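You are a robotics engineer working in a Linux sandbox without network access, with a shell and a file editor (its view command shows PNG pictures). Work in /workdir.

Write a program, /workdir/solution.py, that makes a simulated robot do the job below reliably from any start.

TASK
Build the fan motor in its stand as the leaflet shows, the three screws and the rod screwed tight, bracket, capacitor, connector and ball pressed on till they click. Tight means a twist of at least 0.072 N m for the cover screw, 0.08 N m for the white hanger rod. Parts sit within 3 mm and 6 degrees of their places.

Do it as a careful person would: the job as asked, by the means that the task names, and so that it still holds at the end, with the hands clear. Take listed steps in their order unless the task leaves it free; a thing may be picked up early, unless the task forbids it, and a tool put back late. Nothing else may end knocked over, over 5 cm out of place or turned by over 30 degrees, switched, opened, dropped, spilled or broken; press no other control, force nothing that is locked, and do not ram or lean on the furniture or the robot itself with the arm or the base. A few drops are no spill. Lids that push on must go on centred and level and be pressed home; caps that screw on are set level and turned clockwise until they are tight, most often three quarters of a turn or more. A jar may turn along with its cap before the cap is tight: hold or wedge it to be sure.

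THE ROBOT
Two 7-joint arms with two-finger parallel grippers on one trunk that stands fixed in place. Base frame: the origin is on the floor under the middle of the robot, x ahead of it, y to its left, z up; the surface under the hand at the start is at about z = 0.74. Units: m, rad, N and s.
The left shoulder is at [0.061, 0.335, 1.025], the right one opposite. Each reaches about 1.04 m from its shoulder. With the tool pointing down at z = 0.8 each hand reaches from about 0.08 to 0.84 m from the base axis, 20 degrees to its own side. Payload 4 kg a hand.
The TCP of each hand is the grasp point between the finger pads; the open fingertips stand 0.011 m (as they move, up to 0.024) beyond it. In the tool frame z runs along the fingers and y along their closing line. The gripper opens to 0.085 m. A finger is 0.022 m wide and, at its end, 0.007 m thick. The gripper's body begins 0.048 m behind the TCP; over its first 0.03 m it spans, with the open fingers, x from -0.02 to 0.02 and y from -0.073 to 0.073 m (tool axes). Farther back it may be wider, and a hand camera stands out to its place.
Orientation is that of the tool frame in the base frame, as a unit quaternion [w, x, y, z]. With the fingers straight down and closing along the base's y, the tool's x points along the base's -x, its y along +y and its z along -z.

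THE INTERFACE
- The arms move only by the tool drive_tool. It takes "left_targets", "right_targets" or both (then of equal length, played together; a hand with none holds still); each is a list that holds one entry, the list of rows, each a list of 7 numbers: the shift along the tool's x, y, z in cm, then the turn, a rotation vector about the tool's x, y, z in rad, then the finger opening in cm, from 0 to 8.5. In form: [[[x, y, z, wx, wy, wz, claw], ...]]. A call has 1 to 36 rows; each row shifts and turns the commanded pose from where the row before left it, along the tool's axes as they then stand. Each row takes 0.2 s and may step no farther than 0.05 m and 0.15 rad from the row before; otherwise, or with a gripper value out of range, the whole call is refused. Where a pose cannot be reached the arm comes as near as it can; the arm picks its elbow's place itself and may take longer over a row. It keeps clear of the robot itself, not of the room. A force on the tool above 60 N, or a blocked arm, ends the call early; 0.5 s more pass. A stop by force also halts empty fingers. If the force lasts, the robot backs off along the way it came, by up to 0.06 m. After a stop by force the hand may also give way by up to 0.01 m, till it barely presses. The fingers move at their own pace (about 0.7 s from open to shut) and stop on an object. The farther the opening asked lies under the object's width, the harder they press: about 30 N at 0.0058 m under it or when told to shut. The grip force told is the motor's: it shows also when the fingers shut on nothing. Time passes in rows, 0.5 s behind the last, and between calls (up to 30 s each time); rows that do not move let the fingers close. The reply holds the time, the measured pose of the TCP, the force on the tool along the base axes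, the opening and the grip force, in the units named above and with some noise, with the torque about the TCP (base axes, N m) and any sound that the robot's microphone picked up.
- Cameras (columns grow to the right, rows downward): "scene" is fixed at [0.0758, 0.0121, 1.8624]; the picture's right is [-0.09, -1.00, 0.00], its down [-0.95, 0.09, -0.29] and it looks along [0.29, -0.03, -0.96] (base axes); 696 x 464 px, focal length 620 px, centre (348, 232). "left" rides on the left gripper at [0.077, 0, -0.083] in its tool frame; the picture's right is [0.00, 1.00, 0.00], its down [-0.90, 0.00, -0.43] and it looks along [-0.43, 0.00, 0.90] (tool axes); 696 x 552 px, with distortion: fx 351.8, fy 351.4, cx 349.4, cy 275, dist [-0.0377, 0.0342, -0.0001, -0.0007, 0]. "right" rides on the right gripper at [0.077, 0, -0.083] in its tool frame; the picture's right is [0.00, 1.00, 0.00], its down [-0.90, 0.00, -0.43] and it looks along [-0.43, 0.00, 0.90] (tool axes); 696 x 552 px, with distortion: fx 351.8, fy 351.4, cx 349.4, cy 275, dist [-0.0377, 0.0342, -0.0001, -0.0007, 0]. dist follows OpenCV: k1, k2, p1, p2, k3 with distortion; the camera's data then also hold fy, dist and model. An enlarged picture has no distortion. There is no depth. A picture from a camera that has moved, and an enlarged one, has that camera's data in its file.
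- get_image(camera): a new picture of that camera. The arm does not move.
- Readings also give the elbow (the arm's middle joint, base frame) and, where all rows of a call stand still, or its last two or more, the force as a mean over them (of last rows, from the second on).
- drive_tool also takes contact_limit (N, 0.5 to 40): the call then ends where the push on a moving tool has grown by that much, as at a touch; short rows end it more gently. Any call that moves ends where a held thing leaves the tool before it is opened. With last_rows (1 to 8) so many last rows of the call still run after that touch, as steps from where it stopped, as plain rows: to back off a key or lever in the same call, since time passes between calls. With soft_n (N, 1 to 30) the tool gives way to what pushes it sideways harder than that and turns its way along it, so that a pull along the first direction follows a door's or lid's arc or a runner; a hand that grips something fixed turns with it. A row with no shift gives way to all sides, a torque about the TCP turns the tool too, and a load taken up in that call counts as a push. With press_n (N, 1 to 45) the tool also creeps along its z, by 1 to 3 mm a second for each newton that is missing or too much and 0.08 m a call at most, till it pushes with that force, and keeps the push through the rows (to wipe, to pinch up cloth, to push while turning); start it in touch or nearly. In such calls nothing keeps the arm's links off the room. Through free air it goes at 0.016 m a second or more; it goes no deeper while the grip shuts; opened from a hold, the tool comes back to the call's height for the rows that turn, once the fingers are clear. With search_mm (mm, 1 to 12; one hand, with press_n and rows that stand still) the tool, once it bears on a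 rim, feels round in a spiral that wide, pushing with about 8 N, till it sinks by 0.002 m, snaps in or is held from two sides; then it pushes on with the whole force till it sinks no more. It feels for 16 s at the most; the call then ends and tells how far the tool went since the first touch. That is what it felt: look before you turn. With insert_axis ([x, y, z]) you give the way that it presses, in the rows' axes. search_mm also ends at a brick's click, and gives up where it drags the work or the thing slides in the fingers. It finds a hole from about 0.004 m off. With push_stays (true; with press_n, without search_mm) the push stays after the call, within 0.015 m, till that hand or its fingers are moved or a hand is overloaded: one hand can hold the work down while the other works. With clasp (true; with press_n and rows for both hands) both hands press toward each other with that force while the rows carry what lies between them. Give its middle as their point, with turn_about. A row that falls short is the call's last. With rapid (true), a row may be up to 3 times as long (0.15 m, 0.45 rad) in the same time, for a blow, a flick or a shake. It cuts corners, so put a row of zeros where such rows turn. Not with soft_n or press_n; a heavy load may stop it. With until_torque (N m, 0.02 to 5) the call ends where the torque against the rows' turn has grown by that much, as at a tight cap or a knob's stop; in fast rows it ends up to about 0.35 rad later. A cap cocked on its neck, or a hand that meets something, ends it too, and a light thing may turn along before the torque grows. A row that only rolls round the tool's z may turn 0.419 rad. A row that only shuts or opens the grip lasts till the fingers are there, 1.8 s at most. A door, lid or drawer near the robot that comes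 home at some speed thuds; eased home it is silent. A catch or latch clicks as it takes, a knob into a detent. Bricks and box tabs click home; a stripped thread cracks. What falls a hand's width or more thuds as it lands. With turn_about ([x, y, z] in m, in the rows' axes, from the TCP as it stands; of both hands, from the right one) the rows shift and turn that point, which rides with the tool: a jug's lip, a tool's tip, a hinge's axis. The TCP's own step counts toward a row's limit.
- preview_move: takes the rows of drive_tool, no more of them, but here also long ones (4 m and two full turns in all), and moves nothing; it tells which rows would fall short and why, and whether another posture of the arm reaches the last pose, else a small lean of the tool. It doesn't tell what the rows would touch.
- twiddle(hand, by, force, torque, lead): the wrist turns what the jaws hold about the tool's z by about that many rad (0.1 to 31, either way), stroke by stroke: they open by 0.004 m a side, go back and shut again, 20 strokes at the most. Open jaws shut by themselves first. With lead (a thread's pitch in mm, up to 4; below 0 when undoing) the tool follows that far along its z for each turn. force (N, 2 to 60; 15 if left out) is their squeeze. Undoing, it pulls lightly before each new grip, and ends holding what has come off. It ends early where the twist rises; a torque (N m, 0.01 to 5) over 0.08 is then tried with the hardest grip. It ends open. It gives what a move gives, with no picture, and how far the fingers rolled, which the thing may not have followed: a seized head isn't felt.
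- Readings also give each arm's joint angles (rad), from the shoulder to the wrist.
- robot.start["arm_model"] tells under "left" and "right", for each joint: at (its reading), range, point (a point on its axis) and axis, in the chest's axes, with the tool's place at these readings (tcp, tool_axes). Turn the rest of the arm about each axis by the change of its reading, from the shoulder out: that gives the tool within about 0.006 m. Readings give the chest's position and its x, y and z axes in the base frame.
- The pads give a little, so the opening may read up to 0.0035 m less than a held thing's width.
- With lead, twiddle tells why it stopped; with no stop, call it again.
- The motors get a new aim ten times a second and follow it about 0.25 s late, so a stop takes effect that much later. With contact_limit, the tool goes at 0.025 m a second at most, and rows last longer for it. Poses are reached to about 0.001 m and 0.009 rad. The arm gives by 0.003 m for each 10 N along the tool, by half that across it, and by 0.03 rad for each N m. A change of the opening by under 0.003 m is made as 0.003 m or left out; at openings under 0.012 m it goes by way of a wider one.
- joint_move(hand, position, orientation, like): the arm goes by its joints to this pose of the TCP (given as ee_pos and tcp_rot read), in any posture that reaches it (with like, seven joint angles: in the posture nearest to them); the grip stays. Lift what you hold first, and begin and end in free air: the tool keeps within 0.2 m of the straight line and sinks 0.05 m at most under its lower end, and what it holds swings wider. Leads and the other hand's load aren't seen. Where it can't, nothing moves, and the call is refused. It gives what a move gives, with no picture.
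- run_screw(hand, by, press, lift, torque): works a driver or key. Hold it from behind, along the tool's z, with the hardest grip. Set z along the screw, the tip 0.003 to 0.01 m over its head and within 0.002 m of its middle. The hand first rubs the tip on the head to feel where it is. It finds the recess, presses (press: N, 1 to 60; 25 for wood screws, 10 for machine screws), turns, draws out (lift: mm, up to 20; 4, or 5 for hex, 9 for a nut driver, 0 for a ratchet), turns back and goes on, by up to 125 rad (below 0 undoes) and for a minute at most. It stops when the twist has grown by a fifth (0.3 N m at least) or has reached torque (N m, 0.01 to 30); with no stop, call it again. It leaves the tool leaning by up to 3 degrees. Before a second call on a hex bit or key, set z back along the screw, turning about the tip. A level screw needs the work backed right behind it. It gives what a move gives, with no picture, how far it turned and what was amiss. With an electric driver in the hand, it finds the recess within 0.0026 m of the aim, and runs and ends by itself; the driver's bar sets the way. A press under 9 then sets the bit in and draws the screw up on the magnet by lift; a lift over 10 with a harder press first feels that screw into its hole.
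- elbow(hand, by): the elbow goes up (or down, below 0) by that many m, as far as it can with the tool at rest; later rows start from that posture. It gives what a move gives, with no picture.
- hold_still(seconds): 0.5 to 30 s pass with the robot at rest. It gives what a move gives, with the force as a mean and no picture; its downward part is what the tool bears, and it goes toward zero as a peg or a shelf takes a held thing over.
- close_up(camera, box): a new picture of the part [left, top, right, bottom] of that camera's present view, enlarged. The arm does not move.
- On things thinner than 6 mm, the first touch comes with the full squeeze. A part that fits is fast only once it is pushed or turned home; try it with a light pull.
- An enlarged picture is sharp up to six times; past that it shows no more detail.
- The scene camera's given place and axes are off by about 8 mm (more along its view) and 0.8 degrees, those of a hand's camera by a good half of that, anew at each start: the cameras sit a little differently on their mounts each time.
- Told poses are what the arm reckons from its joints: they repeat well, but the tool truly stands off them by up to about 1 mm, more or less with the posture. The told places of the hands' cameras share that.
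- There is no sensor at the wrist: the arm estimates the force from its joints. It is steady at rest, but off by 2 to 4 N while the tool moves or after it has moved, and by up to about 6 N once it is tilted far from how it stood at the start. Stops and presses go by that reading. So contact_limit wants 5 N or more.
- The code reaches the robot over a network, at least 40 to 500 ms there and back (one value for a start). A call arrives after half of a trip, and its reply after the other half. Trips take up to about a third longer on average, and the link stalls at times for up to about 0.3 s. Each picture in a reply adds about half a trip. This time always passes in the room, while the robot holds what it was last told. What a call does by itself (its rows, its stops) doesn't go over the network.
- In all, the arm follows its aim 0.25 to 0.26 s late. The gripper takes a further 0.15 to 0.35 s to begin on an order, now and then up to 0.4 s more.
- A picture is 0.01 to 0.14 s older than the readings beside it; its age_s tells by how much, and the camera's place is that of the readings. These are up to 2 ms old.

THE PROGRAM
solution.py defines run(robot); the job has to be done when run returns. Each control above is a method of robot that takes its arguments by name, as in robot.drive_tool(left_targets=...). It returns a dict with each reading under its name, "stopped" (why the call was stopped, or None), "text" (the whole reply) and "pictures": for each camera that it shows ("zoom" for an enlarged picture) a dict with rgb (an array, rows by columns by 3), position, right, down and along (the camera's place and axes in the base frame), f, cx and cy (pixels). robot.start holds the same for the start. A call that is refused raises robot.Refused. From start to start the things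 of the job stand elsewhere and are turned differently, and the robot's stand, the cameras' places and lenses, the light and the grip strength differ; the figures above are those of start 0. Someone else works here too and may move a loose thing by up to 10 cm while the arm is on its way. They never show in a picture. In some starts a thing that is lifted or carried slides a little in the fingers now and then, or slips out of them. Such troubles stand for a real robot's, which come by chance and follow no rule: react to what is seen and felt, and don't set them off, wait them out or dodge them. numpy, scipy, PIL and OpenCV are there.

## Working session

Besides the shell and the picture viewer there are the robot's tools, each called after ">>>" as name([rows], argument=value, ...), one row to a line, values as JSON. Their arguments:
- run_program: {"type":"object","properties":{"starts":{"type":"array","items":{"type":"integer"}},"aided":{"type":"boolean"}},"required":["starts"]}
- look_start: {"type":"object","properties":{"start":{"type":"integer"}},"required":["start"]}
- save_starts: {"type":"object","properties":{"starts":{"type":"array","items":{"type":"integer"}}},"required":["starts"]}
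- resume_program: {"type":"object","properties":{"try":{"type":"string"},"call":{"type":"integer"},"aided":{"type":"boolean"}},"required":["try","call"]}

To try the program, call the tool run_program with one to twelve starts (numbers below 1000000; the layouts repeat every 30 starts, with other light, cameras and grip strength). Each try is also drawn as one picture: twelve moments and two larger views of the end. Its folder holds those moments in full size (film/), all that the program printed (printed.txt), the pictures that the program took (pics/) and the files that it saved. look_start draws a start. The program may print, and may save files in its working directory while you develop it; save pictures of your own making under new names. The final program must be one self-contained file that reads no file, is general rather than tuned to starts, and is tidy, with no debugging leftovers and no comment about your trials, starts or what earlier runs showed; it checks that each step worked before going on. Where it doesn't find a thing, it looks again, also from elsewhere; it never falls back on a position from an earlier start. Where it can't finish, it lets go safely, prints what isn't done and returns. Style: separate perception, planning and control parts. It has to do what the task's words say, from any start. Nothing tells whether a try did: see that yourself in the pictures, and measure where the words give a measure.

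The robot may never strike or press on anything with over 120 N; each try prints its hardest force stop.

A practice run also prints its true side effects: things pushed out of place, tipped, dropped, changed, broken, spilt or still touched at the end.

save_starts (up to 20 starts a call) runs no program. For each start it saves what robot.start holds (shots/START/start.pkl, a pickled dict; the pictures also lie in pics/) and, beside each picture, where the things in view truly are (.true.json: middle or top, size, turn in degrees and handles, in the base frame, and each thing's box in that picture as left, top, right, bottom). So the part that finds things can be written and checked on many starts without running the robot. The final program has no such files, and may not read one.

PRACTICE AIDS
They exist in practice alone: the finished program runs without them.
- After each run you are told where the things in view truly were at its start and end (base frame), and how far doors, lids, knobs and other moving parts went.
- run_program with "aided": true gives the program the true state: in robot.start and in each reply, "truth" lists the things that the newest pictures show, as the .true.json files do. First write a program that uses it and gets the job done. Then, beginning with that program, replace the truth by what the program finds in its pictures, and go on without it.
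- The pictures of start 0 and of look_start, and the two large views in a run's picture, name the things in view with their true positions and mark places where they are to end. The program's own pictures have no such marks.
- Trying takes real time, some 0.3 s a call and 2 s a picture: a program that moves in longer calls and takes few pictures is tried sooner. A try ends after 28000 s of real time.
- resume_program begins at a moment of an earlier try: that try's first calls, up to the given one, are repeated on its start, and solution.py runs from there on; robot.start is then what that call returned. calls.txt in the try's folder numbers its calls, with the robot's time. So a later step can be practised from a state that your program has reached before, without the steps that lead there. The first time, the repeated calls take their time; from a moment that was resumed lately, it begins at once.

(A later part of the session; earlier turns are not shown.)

```bash
cd /workdir; wc -l src/*.py dev/harness.py; cat src/a_math.py src/b_solids.py
```

```text
  113 src/a_math.py
  163 src/b_solids.py
  160 src/c_parts.py
  339 src/d_perception.py
  407 src/e_planning.py
  155 src/f_control.py
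  475 src/g_job.py
  136 dev/harness.py
 1948 total
import functools
import itertools
from collections import namedtuple

import cv2
import numpy as np
from scipy import ndimage
from scipy.optimize import least_squares
from scipy.spatial.transform import Rotation

MM = 0.001
DEG = np.pi / 180
X, Y, Z = np.eye(3)


# ======================================================================================
# Geometry
# ======================================================================================

def unit(v):
    return v / np.maximum(np.linalg.norm(v, axis=-1, keepdims=True), 1e-12)


def turn(vector):
    """Rotation matrix of a rotation vector."""
    return cv2.Rodrigues(np.asarray(vector, float))[0]


def turn_vector(matrix):
    return Rotation.from_matrix(matrix).as_rotvec()


def orthonormal(matrix):
    left, _, right = np.linalg.svd(matrix)
    return left @ right


def wrap(angle, period=2 * np.pi):
    return (angle + period / 2) % period - period / 2


def heading(angle):
    return np.array([np.cos(angle), np.sin(angle), 0.0])


def bearing_of(v):
    return np.arctan2(v[1], v[0])


def angle_between(a, b):
    return np.arccos(np.clip(unit(a) @ unit(b), -1, 1))


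def swing(a, b):
    """The smallest rotation that takes direction a to direction b."""
    axis = np.cross(a, b)
    if np.linalg.norm(axis) < 1e-9:
        axis = np.cross(a, X if abs(a[0]) < 0.9 else Y)
    return turn(unit(axis) * angle_between(a, b))


class Pose:
    """A rigid transform."""

    def __init__(self, p=(0, 0, 0), R=None):
        self.p = np.array(p, float)
        self.R = np.eye(3) if R is None else np.array(R, float)

    def __matmul__(self, other):
        if isinstance(other, Pose):
            return Pose(self.p + self.R @ other.p, self.R @ other.R)
        return np.asarray(other) @ self.R.T + self.p

    def inv(self):
        return Pose(-self.R.T @ self.p, self.R.T)

    def shifted(self, step):
        return Pose(self.p + step, self.R)

    def turned(self, R, about):
        return Pose(about + R @ (self.p - about), R @ self.R)

    @property
    def axis(self):
        return self.R[:, 2]

    @property
    def tilt(self):
        return angle_between(self.axis, Z)

    @property
    def yaw(self):
        return bearing_of((swing(self.axis, Z) @ self.R)[:, 0])


def upright(p, yaw=0.0):
    return Pose(p, turn(Z * yaw))


def pointing_down(p, bearing):
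    """Tool pose with the fingers straight down and the camera on the side of the bearing."""
    return Pose(p, turn(Z * bearing) @ np.diag([1.0, -1.0, -1.0]))


def leaning(tool, towards, angle, about):
    """The tool leant over about a point, so that its wrist comes towards a bearing."""
    return tool.turned(turn(heading(towards + np.pi / 2) * angle), about)


def lean_and_bearing(tool):
    """Splits a tool's orientation into its lean from straight down and its bearing."""
    lean = swing(-Z, tool.axis)
    return turn_vector(lean), bearing_of((lean.T @ tool.R)[:, 0])


# ======================================================================================
# Shapes: solids to keep clear of, edges and colours to look for (figures in mm)
# ======================================================================================

class Turned:
    """A solid of revolution about its z axis, given by its outline as (radius, height)."""

    CELL = 0.25 * MM

    def __init__(self, *outline, spacing=5):
        outline = np.array(outline, float) * MM
        self.low = np.array([0, outline[:, 1].min() - 2 * MM])
        cells = (outline - self.low) / self.CELL
        inside = np.zeros(cells.max(0).astype(int)[::-1] + 9, np.uint8)
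        cv2.fillPoly(inside, [np.round(cells).astype(np.int32)], 1)
        self.table = (ndimage.distance_transform_edt(1 - inside) - ndimage.distance_transform_edt(inside)).T
        self.table = (self.table + inside.T) * self.CELL
        self.skin = np.vstack([ring_points(r, z, spacing * MM) for r, z in along(outline, spacing * MM)])

    def distance(self, points):
        cells = (np.stack([np.hypot(points[..., 0], points[..., 1]), points[..., 2]], -1) - self.low) / self.CELL
        near = np.clip(np.round(cells), 0, np.array(self.table.shape) - 1).astype(int)
        beyond = np.maximum(np.abs(cells - near) - 0.5, 0) * self.CELL
        here = self.table[near[..., 0], near[..., 1]]
        return np.where(here > 0, np.hypot(here, np.linalg.norm(beyond, axis=-1)), here)


class Block:
    """A box, given by its spans along x, y and z."""

    def __init__(self, *spans, at=Pose(), spacing=5):
        spans = np.sort(np.array(spans, float)) * MM
        self.inverse, self.middle, self.half = at.inv(), spans.mean(1), np.ptp(spans, axis=1) / 2
        counts = np.ceil(2 * self.half / (spacing * MM)).astype(int) + 1
        cells = np.stack(np.meshgrid(*(np.linspace(-1, 1, n) for n in counts)), -1).reshape(-1, 3)
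        self.skin = at @ (self.middle + self.half * cells[np.abs(cells).max(1) == 1])

    def distance(self, points):
        out = np.abs(self.inverse @ points - self.middle) - self.half
        return np.linalg.norm(np.maximum(out, 0), axis=-1) + np.minimum(out.max(-1), 0)


def tube(bore, radius, bottom, top):
    return Turned((bore, bottom), (radius, bottom), (radius, top), (bore, top))


def along(corners, spacing):
    """Points along a polyline."""
    return np.vstack([np.linspace(a, b, int(np.linalg.norm(b - a) / spacing) + 2)
                      for a, b in zip(corners[:-1], corners[1:])])


def ring_points(radius, height, spacing):
    count = int(max(8, 2 * np.pi * radius / spacing))
    angles = (np.arange(count) + 0.5) * 2 * np.pi / count
    return np.c_[radius * np.cos(angles), radius * np.sin(angles), np.full(count, height)]


def circle(radius, height, x=0, y=0):
    """An edge, as rows of point and direction."""
    points = ring_points(radius * MM, height * MM, np.sqrt(radius) * 0.4 * MM)
    return np.c_[points + np.array([x, y, 0]) * MM, unit(np.cross(Z, points))]


def segment(start, end):
    start, end = np.array(start) * MM, np.array(end) * MM
    length = np.linalg.norm(end - start)
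    points = np.linspace(start, end, int(2.5 * np.sqrt(length / MM)) + 2)[1:-1]
    return np.c_[points, np.tile((end - start) / length, (len(points), 1))]


def frame(xs, ys, height):
    corners = [(xs[0], ys[0], height), (xs[1], ys[0], height), (xs[1], ys[1], height), (xs[0], ys[1], height)]
    return np.vstack([segment(corners[k - 1], corners[k]) for k in range(4)])


def box_edges(half_x, half_y, bottom, top):
    posts = [segment((i * half_x, j * half_y, bottom), (i * half_x, j * half_y, top)) for i in (-1, 1) for j in (-1, 1)]
    return np.vstack([frame((-half_x, half_x), (-half_y, half_y), z) for z in (bottom, top)] + posts)


def thrice(edges):
    """Edges repeated at the three ears."""
    return np.vstack([(edges.reshape(-1, 3) @ turn(Z * angle).T).reshape(-1, 6) for angle in EAR_ANGLES])


def band(height, *radii):
    return np.vstack([ring_points(r * MM, height * MM, r * MM * 0.4) for r in radii])


def spots(xs, ys, zs):
    return np.array(list(itertools.product(xs, ys, zs)), float) * MM


class Shape:
    """What a thing is like. Paints are (colour, whether it shows, where); limbs are the round
    walls (radius, height, radius, height) whose outline depends on where they are seen from."""

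    def __init__(self, name, solids, edges=(), limbs=(), paints=(), turns=0, lies=(Pose(),), leans=0):
        self.name, self.solids, self.limbs, self.paints = name, solids, limbs, paints
        self.edges = np.vstack([np.zeros((0, 6)), *edges])
        self.turns = turns      # how often it looks the same in a full turn; 0 for a round thing
        self.lies = lies        # how it may rest on a level top at height 0
        self.leans = leans * DEG    # how it typically leans when it has not come to rest flat
        self.skin = np.vstack([solid.skin for solid in solids])
        self.middle = np.array([0, 0, (self.skin[:, 2].min() + self.skin[:, 2].max()) / 2])
        self.size = np.linalg.norm(self.skin - self.middle, axis=1).max()

    def distance(self, points):
        return np.min([solid.distance(points) for solid in self.solids], axis=0)

    def hides(self, points, eye):
        """Which of the points this shape hides from the eye."""
        steps = 0.8 * MM * 1.3 ** np.arange(20)
        steps = steps[steps < 2 * self.size + np.linalg.norm(points - self.middle, axis=1).max()]
        return (self.distance(points[:, None] + unit(eye - points)[:, None] * steps[:, None]) < -0.2 * MM).any(1)

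    def outline(self, eye):
        """The edges that can be seen from the eye."""
        edges = [self.edges]
        for r0, z0, r1, z1 in self.limbs:
            facing = (r0 * MM + (r1 - r0) / (z1 - z0) * (eye[2] - z0 * MM)) / max(np.hypot(*eye[:2]), MM)
            if abs(facing) < 0.8:
                for angle in bearing_of(eye) + np.arccos(facing) * np.array([-1, 1]):
                    edges.append(segment(heading(angle) * r0 + Z * z0, heading(angle) * r1 + Z * z1))
        edges = np.vstack(edges)
        end_on = np.abs(np.sum(unit(eye - edges[:, :3]) * edges[:, 3:], axis=1)) > 0.96
        return edges[~end_on & ~self.hides(edges[:, :3], eye)]


class Thing:
    """A shape at a place."""

    def __init__(self, shape, pose, quality=1.0):
        self.shape, self.pose, self.quality = shape, pose, quality
        self.middle = pose @ shape.middle

    def skin(self):
        return self.pose @ self.shape.skin

    def distance(self, points):
        return self.shape.distance(self.pose.inv() @ points)

    def hides(self, points, eye):
        inverse = self.pose.inv()
        return self.shape.hides(inverse @ points, inverse @ eye)

    def lie(self):
        """The way to rest that it is nearest to."""
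        if self.shape.turns:
            return max(self.shape.lies, key=lambda lie: lie.R[2] @ self.pose.R[2])
        return min(self.shape.lies, key=lambda lie: abs(lie.tilt - self.pose.tilt))

    @property
    def footing(self):
        """The frame in which it rests in that way: on the floor, if it does not lean."""
        up = self.pose.R[2]
        spin = 0 if self.shape.turns or self.lie.tilt < 0.1 else bearing_of(up) - bearing_of(self.lie.R[2])
        return self.pose @ upright((0, 0, 0), spin) @ self.lie.inv()
```

```bash
cd /workdir; cat src/c_parts.py; cat dev/harness.py dev/mk.sh
```

```text
EAR_ANGLES = np.array([0, 120, 240]) * DEG
EAR_RADIUS = 78 * MM
BENCH_TOP = 0.74            # roughly; the stand is felt for the true heights
PLATE_HEIGHT, BOARD_HEIGHT, RIM_HEIGHT = 12 * MM, 8 * MM, 41 * MM


def ears(bottom, top):
    return [Block((66, 86.4), (-8, 8), (bottom, top), at=upright((0, 0, 0), angle)) for angle in EAR_ANGLES]


def ear_edges(hole, height):
    sides = [segment((68, y, height), (82, y, height)) for y in (-8, 8)]
    return thrice(np.vstack([circle(hole, height, x=78)] + sides))


def lying(axis, angle, height, middle):
    """A way to rest: turned over about an axis, with its middle (mm up its own z) at that height."""
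    R = turn(axis * angle * DEG)
    return Pose((height * Z - R @ Z * middle) * MM, R)


def pocket(near, far, half):
    walls = [((-half - 2, half + 2), (y, y + 2 * np.sign(y - other))) for y, other in ((near, far), (far, near))]
    walls += [((x, x + 2 * np.sign(x)), (near, far)) for x in (-half, half)]
    return [Block(xs, ys, (0, 9)) for xs, ys in walls]


LOWER_COVER = Shape(
    'lower cover',
    [Turned((0, -29), (68, -29), (68, 0), (63.1, 0), (63.1, -7), (55, -7), (44, -24), (22, -24), (22, -16),
            (18.7, -16), (18.7, -24), (0, -24)), Block((-95, 95), (-95, 95), (-41, -29))] + ears(-29, 0),
    edges=[circle(68, 0), circle(63.1, 0), ear_edges(2.06, 0)],
    paints=[('light', True, band(0, 65.5)), ('light', True, band(-24, 10, 33)), ('light', False, band(-29, 92))],
    turns=3, lies=[Pose(Z * RIM_HEIGHT)])

BEARING = Shape(
    'bearing', [tube(7.5, 17.5, 0, 11)],
    edges=[circle(14.85, 11), circle(10.3, 11)],
    paints=[('blue', True, band(11, 12.7)), ('blue', False, band(11, 5, 20))], leans=20)

RING = Shape(
    'rotor ring', [tube(51, 62, 0, 14)],
    edges=[circle(61.5, 13.8), circle(51.1, 13.8)],
    paints=[('pale', True, band(14, 56.5)), ('pale', False, band(14, 25, 42))])

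STATOR = Shape(
    'stator', [Turned((0, 0), (7.4, 0), (7.4, 8), (50, 8), (50, 26.4), (45, 30), (10, 30), (10, 33), (7.4, 33),
                      (7.4, 101), (6, 104), (0, 104))],
    edges=[circle(49.7, 26.4), circle(18, 30.4), circle(6, 104)], limbs=[(7.4, 36, 7.4, 100)],
    paints=[('copper', True, band(29, 24, 39)), ('copper', False, band(29, 14, 58)), ('pale', True, band(30, 14))],
    leans=29)

SPACER = Shape(
    'spacer', [tube(7.5, 10.8, 0, 10)],
    edges=[circle(10.55, 9.8), circle(7.75, 9.8), circle(10.7, 0.4)], limbs=[(10.75, 0.5, 10.75, 9.5)],
    paints=[('brass', True, band(10, 9.2)), ('brass', False, band(5, 17))], leans=30)

UPPER_COVER = Shape(
    'upper cover', [Turned((11.3, 0), (67.7, 0), (67.7, 10.2), (62, 13.5), (46, 19.6), (22.5, 24), (22.5, 36.6),
                           (11.3, 36.6))] + ears(0, 10.3),
    edges=[circle(67.45, 10.2), circle(45.8, 19.6), circle(39.8, 20.6), circle(11.3, 36.6), ear_edges(2.7, 10.3)],
    paints=[('pale', True, band(16, 55, 32)), ('brass', True, band(20, 43)), ('pale', False, band(10, 80))],
    turns=3)

SCREW = Shape(
    'screw', [Turned((0, 0), (2.5, 0), (2.5, 15), (4.4, 15), (4.4, 18.2), (3.6, 20), (0, 20))],
    edges=[circle(4.35, 15), circle(3.6, 20), circle(1.9, 0)], limbs=[(2.3, 1, 2.3, 15), (4.35, 15, 4.35, 18.4)],
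    paints=[('steel', True, spots([0], [0], [2, 5, 8, 11, 14])), ('steel', True, band(17.5, 1.5)),
            ('steel', False, band(8, 8))],
    lies=[lying(Y, 81, 3.3, 10), Pose()])

COLLAR = Shape(
    'collar', [tube(7.8, 10.8, 0, 18)],
    edges=[circle(10.65, 17.8), circle(8.1, 17.8), circle(10.7, 0.4)], limbs=[(10.75, 0.5, 10.75, 17.5)],
    paints=[('black', True, band(18, 9.2)), ('black', False, band(9, 19))])

BRACKET = Shape(
    'bracket', [Block((-20, 20), (-38, 38), (0, 3)), tube(7.5, 11, 0, 14)] + pocket(17, 35, 17.6)
    + pocket(-17.5, -35, 14.6),
    edges=[circle(10.8, 14), circle(8.05, 14), frame((-19.7, 19.7), (-38, 38), 3.4), frame((-17.6, 17.6), (17, 35), 9),
           frame((-14.6, 14.6), (-35, -17.5), 9)],
    paints=[('lime', True, spots([-15, 15], [-10, 0, 10], [3])), ('lime', True, spots([-8, 8], [-26, 26], [3])),
            ('lime', False, band(3, 48))],
    turns=1)

CAPACITOR = Shape(
    'capacitor', [Block((-17, 17), (-8, 8), (0, 26))],
    edges=[box_edges(16.8, 7.8, 0.3, 25.6)],
    paints=[('black', True, spots([-15, 0, 15], [-6, 6], [2, 24])), ('black', False, spots([-25], [0], [8, 13, 18])),
            ('black', False, spots([25], [0], [8, 13, 18]))],
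    turns=2, lies=[Pose(), lying(X, 90, 8, 13)], leans=20)

CONNECTOR = Shape(
    'connector', [Block((-14, 14), (-8, 8), (0, 18))],
    edges=[box_edges(13.8, 7.8, 0.3, 17.6)] + [circle(2.2, 18, x, y) for x in (-9, 0, 9) for y in (-4, 4)],
    paints=[('blue', True, spots([-12.5, -4.5, 4.5, 12.5], [-5, 0, 5], [18])), ('blue', False, band(9, 24))],
    turns=2)

ROD = Shape(
    'rod', [Turned((7.5, 0), (14, 0), (14, 30), (10.9, 30), (10.9, 100), (9, 100), (9, 117), (7.9, 118), (0, 118),
                   (0, 25), (7.5, 25))],
    edges=[circle(7.9, 118), circle(10.9, 100), circle(14, 30), circle(14, 0)],
    limbs=[(10.9, 30, 10.9, 100), (14, 0, 14, 30)],
    paints=[('pale', True, band(118, 4)), ('pale', False, band(118, 24))])

BELL = Shape(
    'bell', [Turned((53, 0), (55, 0), (55, 8), (48.9, 43.6), (40, 52), (16, 56), (16, 70), (11.1, 70), (11.1, 52),
                    (46, 43))],
    edges=[circle(15.9, 70), circle(11.25, 70), circle(55, 0.5)], limbs=[(55, 8, 48.9, 43.6)],
    paints=[('pale', True, band(52, 25, 40)), ('pale', False, band(0, 75)), ('pale', False, band(70, 6))])

BALL = Shape(
    'ball', [Turned((9.2, 0), (17, 0), (23.4, 12), (23.4, 22), (9.2, 22))],
    edges=[circle(23.4, 22), circle(9.2, 22)],
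    paints=[('black', True, band(22, 13, 20)), ('black', False, band(15, 32))])

STRIP = Shape(
    'screw strip', [Block((-12, 12), (-50, 50), (0, 7))],
    edges=[frame((-12, 12), (-50, 50), 7)] + [circle(2.8, 7, y=y) for y in (-35, 0, 35)],
    paints=[('brown', True, spots([-7, 7], ys, [7])) for ys in ([-45, -20], [20, 45])]
    + [('brown', False, spots([-20, 20], [-30, 0, 30], [0]))],
    turns=2)

DRIVER = Shape(
    'screwdriver', [Turned((0, -101), (3, -99), (3, 0), (13, 3), (12, 24), (16.5, 55), (17, 92), (10, 102), (0, 103)),
                    Block((2, 21), (-21, 21), (-76, -67)), Block((2, 21), (-21, 21), (50, 75))],
    edges=[circle(12, 24), circle(17, 80)], limbs=[(2.7, -90, 2.7, 0), (12.5, 4, 12, 24), (12, 24, 16.3, 55), (16.3, 55, 17, 90)],
    paints=[('brass', True, spots([0], [-5, 5], [8, 16, 96])), ('black', True, spots([0], [-7, 7], [40, 55, 70]))],
    lies=[lying(Y, 88, 20, 0)])

LEAFLET = Shape('leaflet', [Block((0, 60), (-215, 215), (0, 300), at=Pose(R=turn(Y * 25 * DEG)), spacing=20)])

FULL_OPENING = 85 * MM
CAMERA_ON_TOOL = Pose([0.077, 0, -0.083], np.array([[0, 1, 0], [-0.9028, 0, -0.43], [-0.43, 0, 0.9028]]).T)
WRIST = Turned((0, -360), (48, -360), (48, -76), (0, -76), spacing=25)
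HAND_CAMERA = Block((30, 105), (-25, 25), (-125, -68), spacing=14)


def finger_length(opening):
    """How far the fingertips stand beyond the TCP."""
    return np.interp(opening / MM, [0, 14, 20, 30, 40, 55, 70, 85], [23.8, 24.1, 24, 23.4, 22.4, 19.9, 16.1, 11]) * MM


@functools.lru_cache(None)
def gripper_shape(opening_mm):
    half, tip = opening_mm / 2, finger_length(opening_mm * MM) / MM
    span = max(64, half + 31)
    solids = [WRIST, HAND_CAMERA, Block((-20, 20), (-span, span), (-76, -48), spacing=14)]
    for side in (-1, 1):
        solids += [Block((-11, 11), (side * half, side * (half + 7.5)), (tip - 9, tip), spacing=3),
                   Block((-11, 11), (side * half, side * (half + 14.5)), (tip - 35, tip - 9), spacing=5.5),
                   Block((-20, 20), (side * (half + 6), side * (half + 31)), (tip - 58, tip - 35), spacing=10),
                   Block((-20, 20), (side * (half + 6), side * span), (-48, tip - 58), spacing=14)]
    return Shape('gripper', solids)


def gripper(tool, opening):
    return Thing(gripper_shape(round(opening / MM)), tool)


# ---------------- development harness (not part of the final program) ----------------
import pickle, time, traceback, os, glob
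np.set_printoptions(precision=1, suppress=True, linewidth=200)
DEV = dict(skip=[], until=None)
#OPTIONS
class Spy:
    def __init__(s, robot): s.r = robot; s.start = robot.start; s.Refused = robot.Refused; s.truth = None; s.calls = 0; s.clock = robot.start.get('clock', 0); s.hist = []
    def __getattr__(s, n):
        def f(**k):
            s.calls += 1
            r = getattr(s.r, n)(**k)
            if r.get('truth'): s.truth = r['truth']['things'] if isinstance(r['truth'], dict) else r['truth']
            s.clock = r.get('clock', s.clock)
            extra = [l for l in r['text'].split('\n') if l.startswith('heard')]
            if r.get('stopped') and 'as much as was asked' not in r['stopped']: extra.append(r['stopped'][:170])
            if n == 'twiddle': extra += [l for l in r['text'].split('\n') if l.startswith(('fingers rolled', 'strokes', 'stopped'))]
            if extra: log('!!', n, extra)
            return r
        return f
SPY = None; LOG = open('log.txt', 'w'); PICS = []
def log(*a):
    LOG.write('%4d %5.0f ' % (SPY.calls, SPY.clock) + ' '.join(('%.2f' % x if isinstance(x, (float, np.floating)) else str(x)) for x in a) + '\n'); LOG.flush()
def mm(p): return np.round(np.asarray(p) * 1e3, 1)
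def deg(p): return 'tilt %.1f yaw %.1f' % (p.tilt / DEG, p.yaw / DEG)
def overlay(tag, view, *things):
    im = np.ascontiguousarray(view.rgb[:, :, ::-1]).astype(np.uint8)
    for (shape, pose), col in zip(things, [(0, 0, 255), (0, 255, 0), (255, 0, 0)] * 9):
        for u in view.project(view.outline(shape, pose)[0]): cv2.circle(im, (int(np.clip(u[0], -999, 2999) * 16), int(np.clip(u[1], -999, 2999) * 16)), 14, col, -1, cv2.LINE_AA, 4)
    cv2.putText(im, '%d %s' % (SPY.calls, tag), (4, 24), 0, 0.8, (0, 255, 255), 2)
    os.makedirs('ov', exist_ok=True); PICS.append(0); cv2.imwrite('ov/%04d_%03d_%s.jpg' % (SPY.calls, len(PICS), tag.replace(' ', '_')), im)
def truth_of(thing):
    key = thing.shape.name.split()[-1]
    c = [o for o in SPY.truth or [] if key in o['name']]
    if not c: return ''
    o = min(c, key=lambda o: np.linalg.norm(np.array(o['centre']) - thing.middle))
    return 'truth d%s t%s y%s' % (mm(thing.middle - o['centre']), o['tilt'], o['yaw'])
def after(owner, name, hook):
    d = owner if isinstance(owner, dict) else None
    old = d[name] if d else getattr(owner, name)
    def new(*a, **k):
        r = old(*a, **k)
        try: hook(r, *a, **k)
        except Exception: log('hook', name, traceback.format_exc()[-300:])
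        return r
    d.__setitem__(name, new) if d else setattr(owner, name, new)
G = globals(); LAST = {}
after(Job, 'look_twice', lambda r, *a: LAST.update(views=r))
def _cal(r, job, hand): log('calibrated', hand.name, mm(hand.camera_error.p), mm(turn_vector(hand.camera_error.R)), 'motor', mm(job.scene.motor.p), deg(job.scene.motor), 'bias', mm(hand.bias), 'miss', LAST['miss'] * 1e3, 'n', LAST['n'], 'white', hand.white * 100)
after(G, 'calibrate', lambda r, v, *a: LAST.update(miss=r[2], n=len(v)))
after(Job, 'calibrate', _cal)
def _rec(r, views, shapes, *a):
    log('recognised', [(t.shape.name, round(float(t.quality), 2), *mm(t.middle).astype(int).tolist()) for t in r], 'of', len(shapes))
    if len(r) < len(shapes) or len(shapes) < 3:
        for v in views: v.explain([]); overlay('survey', v, *[(t.shape, t.pose) for t in r])
after(G, 'recognise', _rec)
def _ex(r, job, hand, thing):
    log('examined', hand.name, thing.shape.name, 'q', r[0].quality, mm(r[0].middle), deg(r[0].pose), 'moved', mm(r[0].middle - thing.middle), truth_of(r[0]))
    for v in LAST['views']: overlay('examine', v, (thing.shape, r[0].pose))
after(Job, 'examine', _ex)
def _cg(r, job, hands, thing, *a):
    g = r[0]; c = thing.footing.inv() @ g.tool
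    log('grasp', r[1], g.hand.name, 'in footing', mm(c.p), 'lean %.0f' % (angle_between(c.axis, -Z) / DEG), 'tilt %.0f' % (angle_between(g.tool.axis, -Z) / DEG), 'roll %.0f' % (g.hand.arm.roll(g.tool) / DEG), 'open', mm(g.opening))
after(Job, 'choose_grasp', _cg)
def _fit(r, shape, pose, views, reach=0, leeway=None, axes=None):
    if sys._getframe(2).f_code.co_name == 'pick':
        log('hover', mm(r.p - pose.p), 'edge', views[0].edge_score(shape, r)[0]); overlay('hover', views[0], (shape, r))
    if sys._getframe(2).f_code.co_name == 'fitted' and sys._getframe(3).f_code.co_name == 'inspect': LAST['seen'] = r
import sys
after(G, 'fit', _fit)
after(Job, 'pick', lambda r, job, g, t: log('picked', 'opening', mm(g.hand.opening), 'in hand', mm(g.hand.load.pose.p), 'F', g.hand.reading('force')))
after(Job, 'sink', lambda r, job, h, d: log('  sank', h.name, 'left', mm(r), 'at', mm(h.pose.p), 'F', h.reading('force')))
after(Hand, 'land', lambda r, h, g, p, *a: log('  landed corr', mm(r), 'miss', mm(h.pose @ p - g @ p)))
_regard = Job.regard
def regard(job, hand, view):
    old = hand.load.pose; _regard(job, hand, view); new = hand.load.pose
    log('  regard', hand.load.shape.name, 'shift', mm(new @ hand.load.shape.middle - old @ hand.load.shape.middle), 'turn', turn_vector(new.R @ old.R.T) / DEG, 'edge', view.edge_score(hand.load.shape, hand.carried.pose)[0], truth_of(hand.carried))
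    overlay('regard', view, (hand.load.shape, hand.carried.pose))
Job.regard = regard
_rem = Job.remeasure
def remeasure(job, name, views):
    old = job.scene.built[name]; _rem(job, name, views); new = job.scene.built[name]
    log('  remeasured', name, mm(new.pose.p - old.pose.p), deg(new.pose), 'edges', [round(float(v.edge_score(new.shape, new.pose)[0]), 2) for v in views])
    for v in views: overlay('mate ' + name, v, (new.shape, new.pose))
Job.remeasure = remeasure
def _spot(r, shape, guess, views):
    log('  spotted', mm(r.p - guess.p), turn_vector(r.R @ guess.R.T) / DEG, [round(float(v.edge_score(shape, r)[0]), 2) for v in views])
    for v in views: overlay('spot', v, (shape, r))
after(G, 'spot', _spot)
after(Job, 'height_over_seat', lambda r, *a: log('  over seat', mm(r)))
after(Job, 'press', lambda r, job, h, f: log('  pressed', r, mm(h.pose.p)))
after(Job, 'twist', lambda r, job, h, *a: log('  twist %.3f' % r))
after(Job, 'pass_over', lambda r, *a: log('passed; in hand', mm(r.load.pose.p), 'opening', mm(r.opening)))
def _ins(r, job, hand, step):
    s = LAST['seen']; t = Thing(step.shape, s)
    log('inspect', step.name, r, 'miss', mm(s.p - seat_of(step, job.scene).p), deg(s), 'q', quality(step.shape, s, LAST['views']), truth_of(t))
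after(Job, 'inspect', _ins)
_print = print
def print(*a): log('PRINT', *a); _print(*a)
SHAPES = {s.name: s for s in list(G.values()) if isinstance(s, Shape)}
def freeze(job):
    th = lambda t: (t.shape.name, t.pose.p, t.pose.R, t.quality)
    sc = job.scene
    return dict(motor=(sc.motor.p, sc.motor.R), loose=[th(t) for t in sc.loose], fixtures=[th(t) for t in sc.fixtures], built={k: th(t) for k, t in sc.built.items()},
                hands=[(h.bias, h.camera_error.p, h.camera_error.R, h.white, h.aim.p, h.aim.R, h.claw) for h in job.hands], calls=SPY.calls, start={k: (v if k != 'pictures' else {n: dict(p, rgb=p['rgb'][:, :, :1] * 0) for n, p in v.items()}) for k, v in SPY.start.items()}, readings={k: v for k, v in job.link.readings.items() if k != 'pictures'})
def thaw(job, d):
    th = lambda x: Thing(SHAPES[x[0]], Pose(x[1], x[2]), x[3]); sc = job.scene
    sc.motor = Pose(*d['motor']); sc.loose = [th(x) for x in d['loose']]; sc.fixtures = [th(x) for x in d['fixtures']]; sc.built = {k: th(x) for k, x in d['built'].items()}
    job.link.readings = d['readings']
    for h, x in zip(job.hands, d['hands']): h.bias = x[0]; h.camera_error = Pose(x[1], x[2]); h.white = x[3]; h.aim = Pose(x[4], x[5]); h.claw = x[6]
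_work, _set_up, _run = Job.work, Job.set_up, run
STATE = None
def work(job, step):
    if step.name in job.scene.built: return
    if DEV['until'] == step.name: raise KeyboardInterrupt
    pickle.dump(freeze(job), open('state_%04d.pkl' % SPY.calls, 'wb'))
    log('=====', step.name, 'cpu %.0f' % time.process_time())
    return _work(job, step)
def set_up(job):
    if STATE: thaw(job, STATE)
    else: _set_up(job)
Job.work, Job.set_up = work, set_up
def run(robot):
    global SPY, STATE
    SPY = Spy(robot)
    if robot.start.get('clock', 0) > 1:
        best = None
        for f in glob.glob('/workdir/runs/*_start%s/state_*.pkl' % os.getcwd().split('start')[-1].split('_')[0]):
            d = pickle.load(open(f, 'rb')); e = abs(d['readings']['clock'] - robot.start['clock']) + 1e3 * np.abs(np.array(d['readings']['left_ee_pos']) - robot.start['left_ee_pos']).max()
            if best is None or e < best[0]: best = (e, f, d)
        STATE = best[2]; SPY.start = STATE['start']; SPY.calls = STATE['calls']; log('resumed', best[:2])
    try: _run(SPY)
    except KeyboardInterrupt: pass
    except Exception: log(traceback.format_exc()); _print(traceback.format_exc()[-600:])
    log('end cpu %.0f' % time.process_time())
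#!/bin/bash
# usage: mk.sh ['python options']
cd /workdir; cat src/*.py > /tmp/sol.py; python3 - "$1" <<'P'
import sys
open('/workdir/solution.py','w').write(open('/tmp/sol.py').read()+open('/workdir/dev/harness.py').read().replace('#OPTIONS',sys.argv[1]))
P
python3 -m pyflakes solution.py 2>/dev/null | head; python3 -c "import ast;ast.parse(open('/workdir/solution.py').read())"
```

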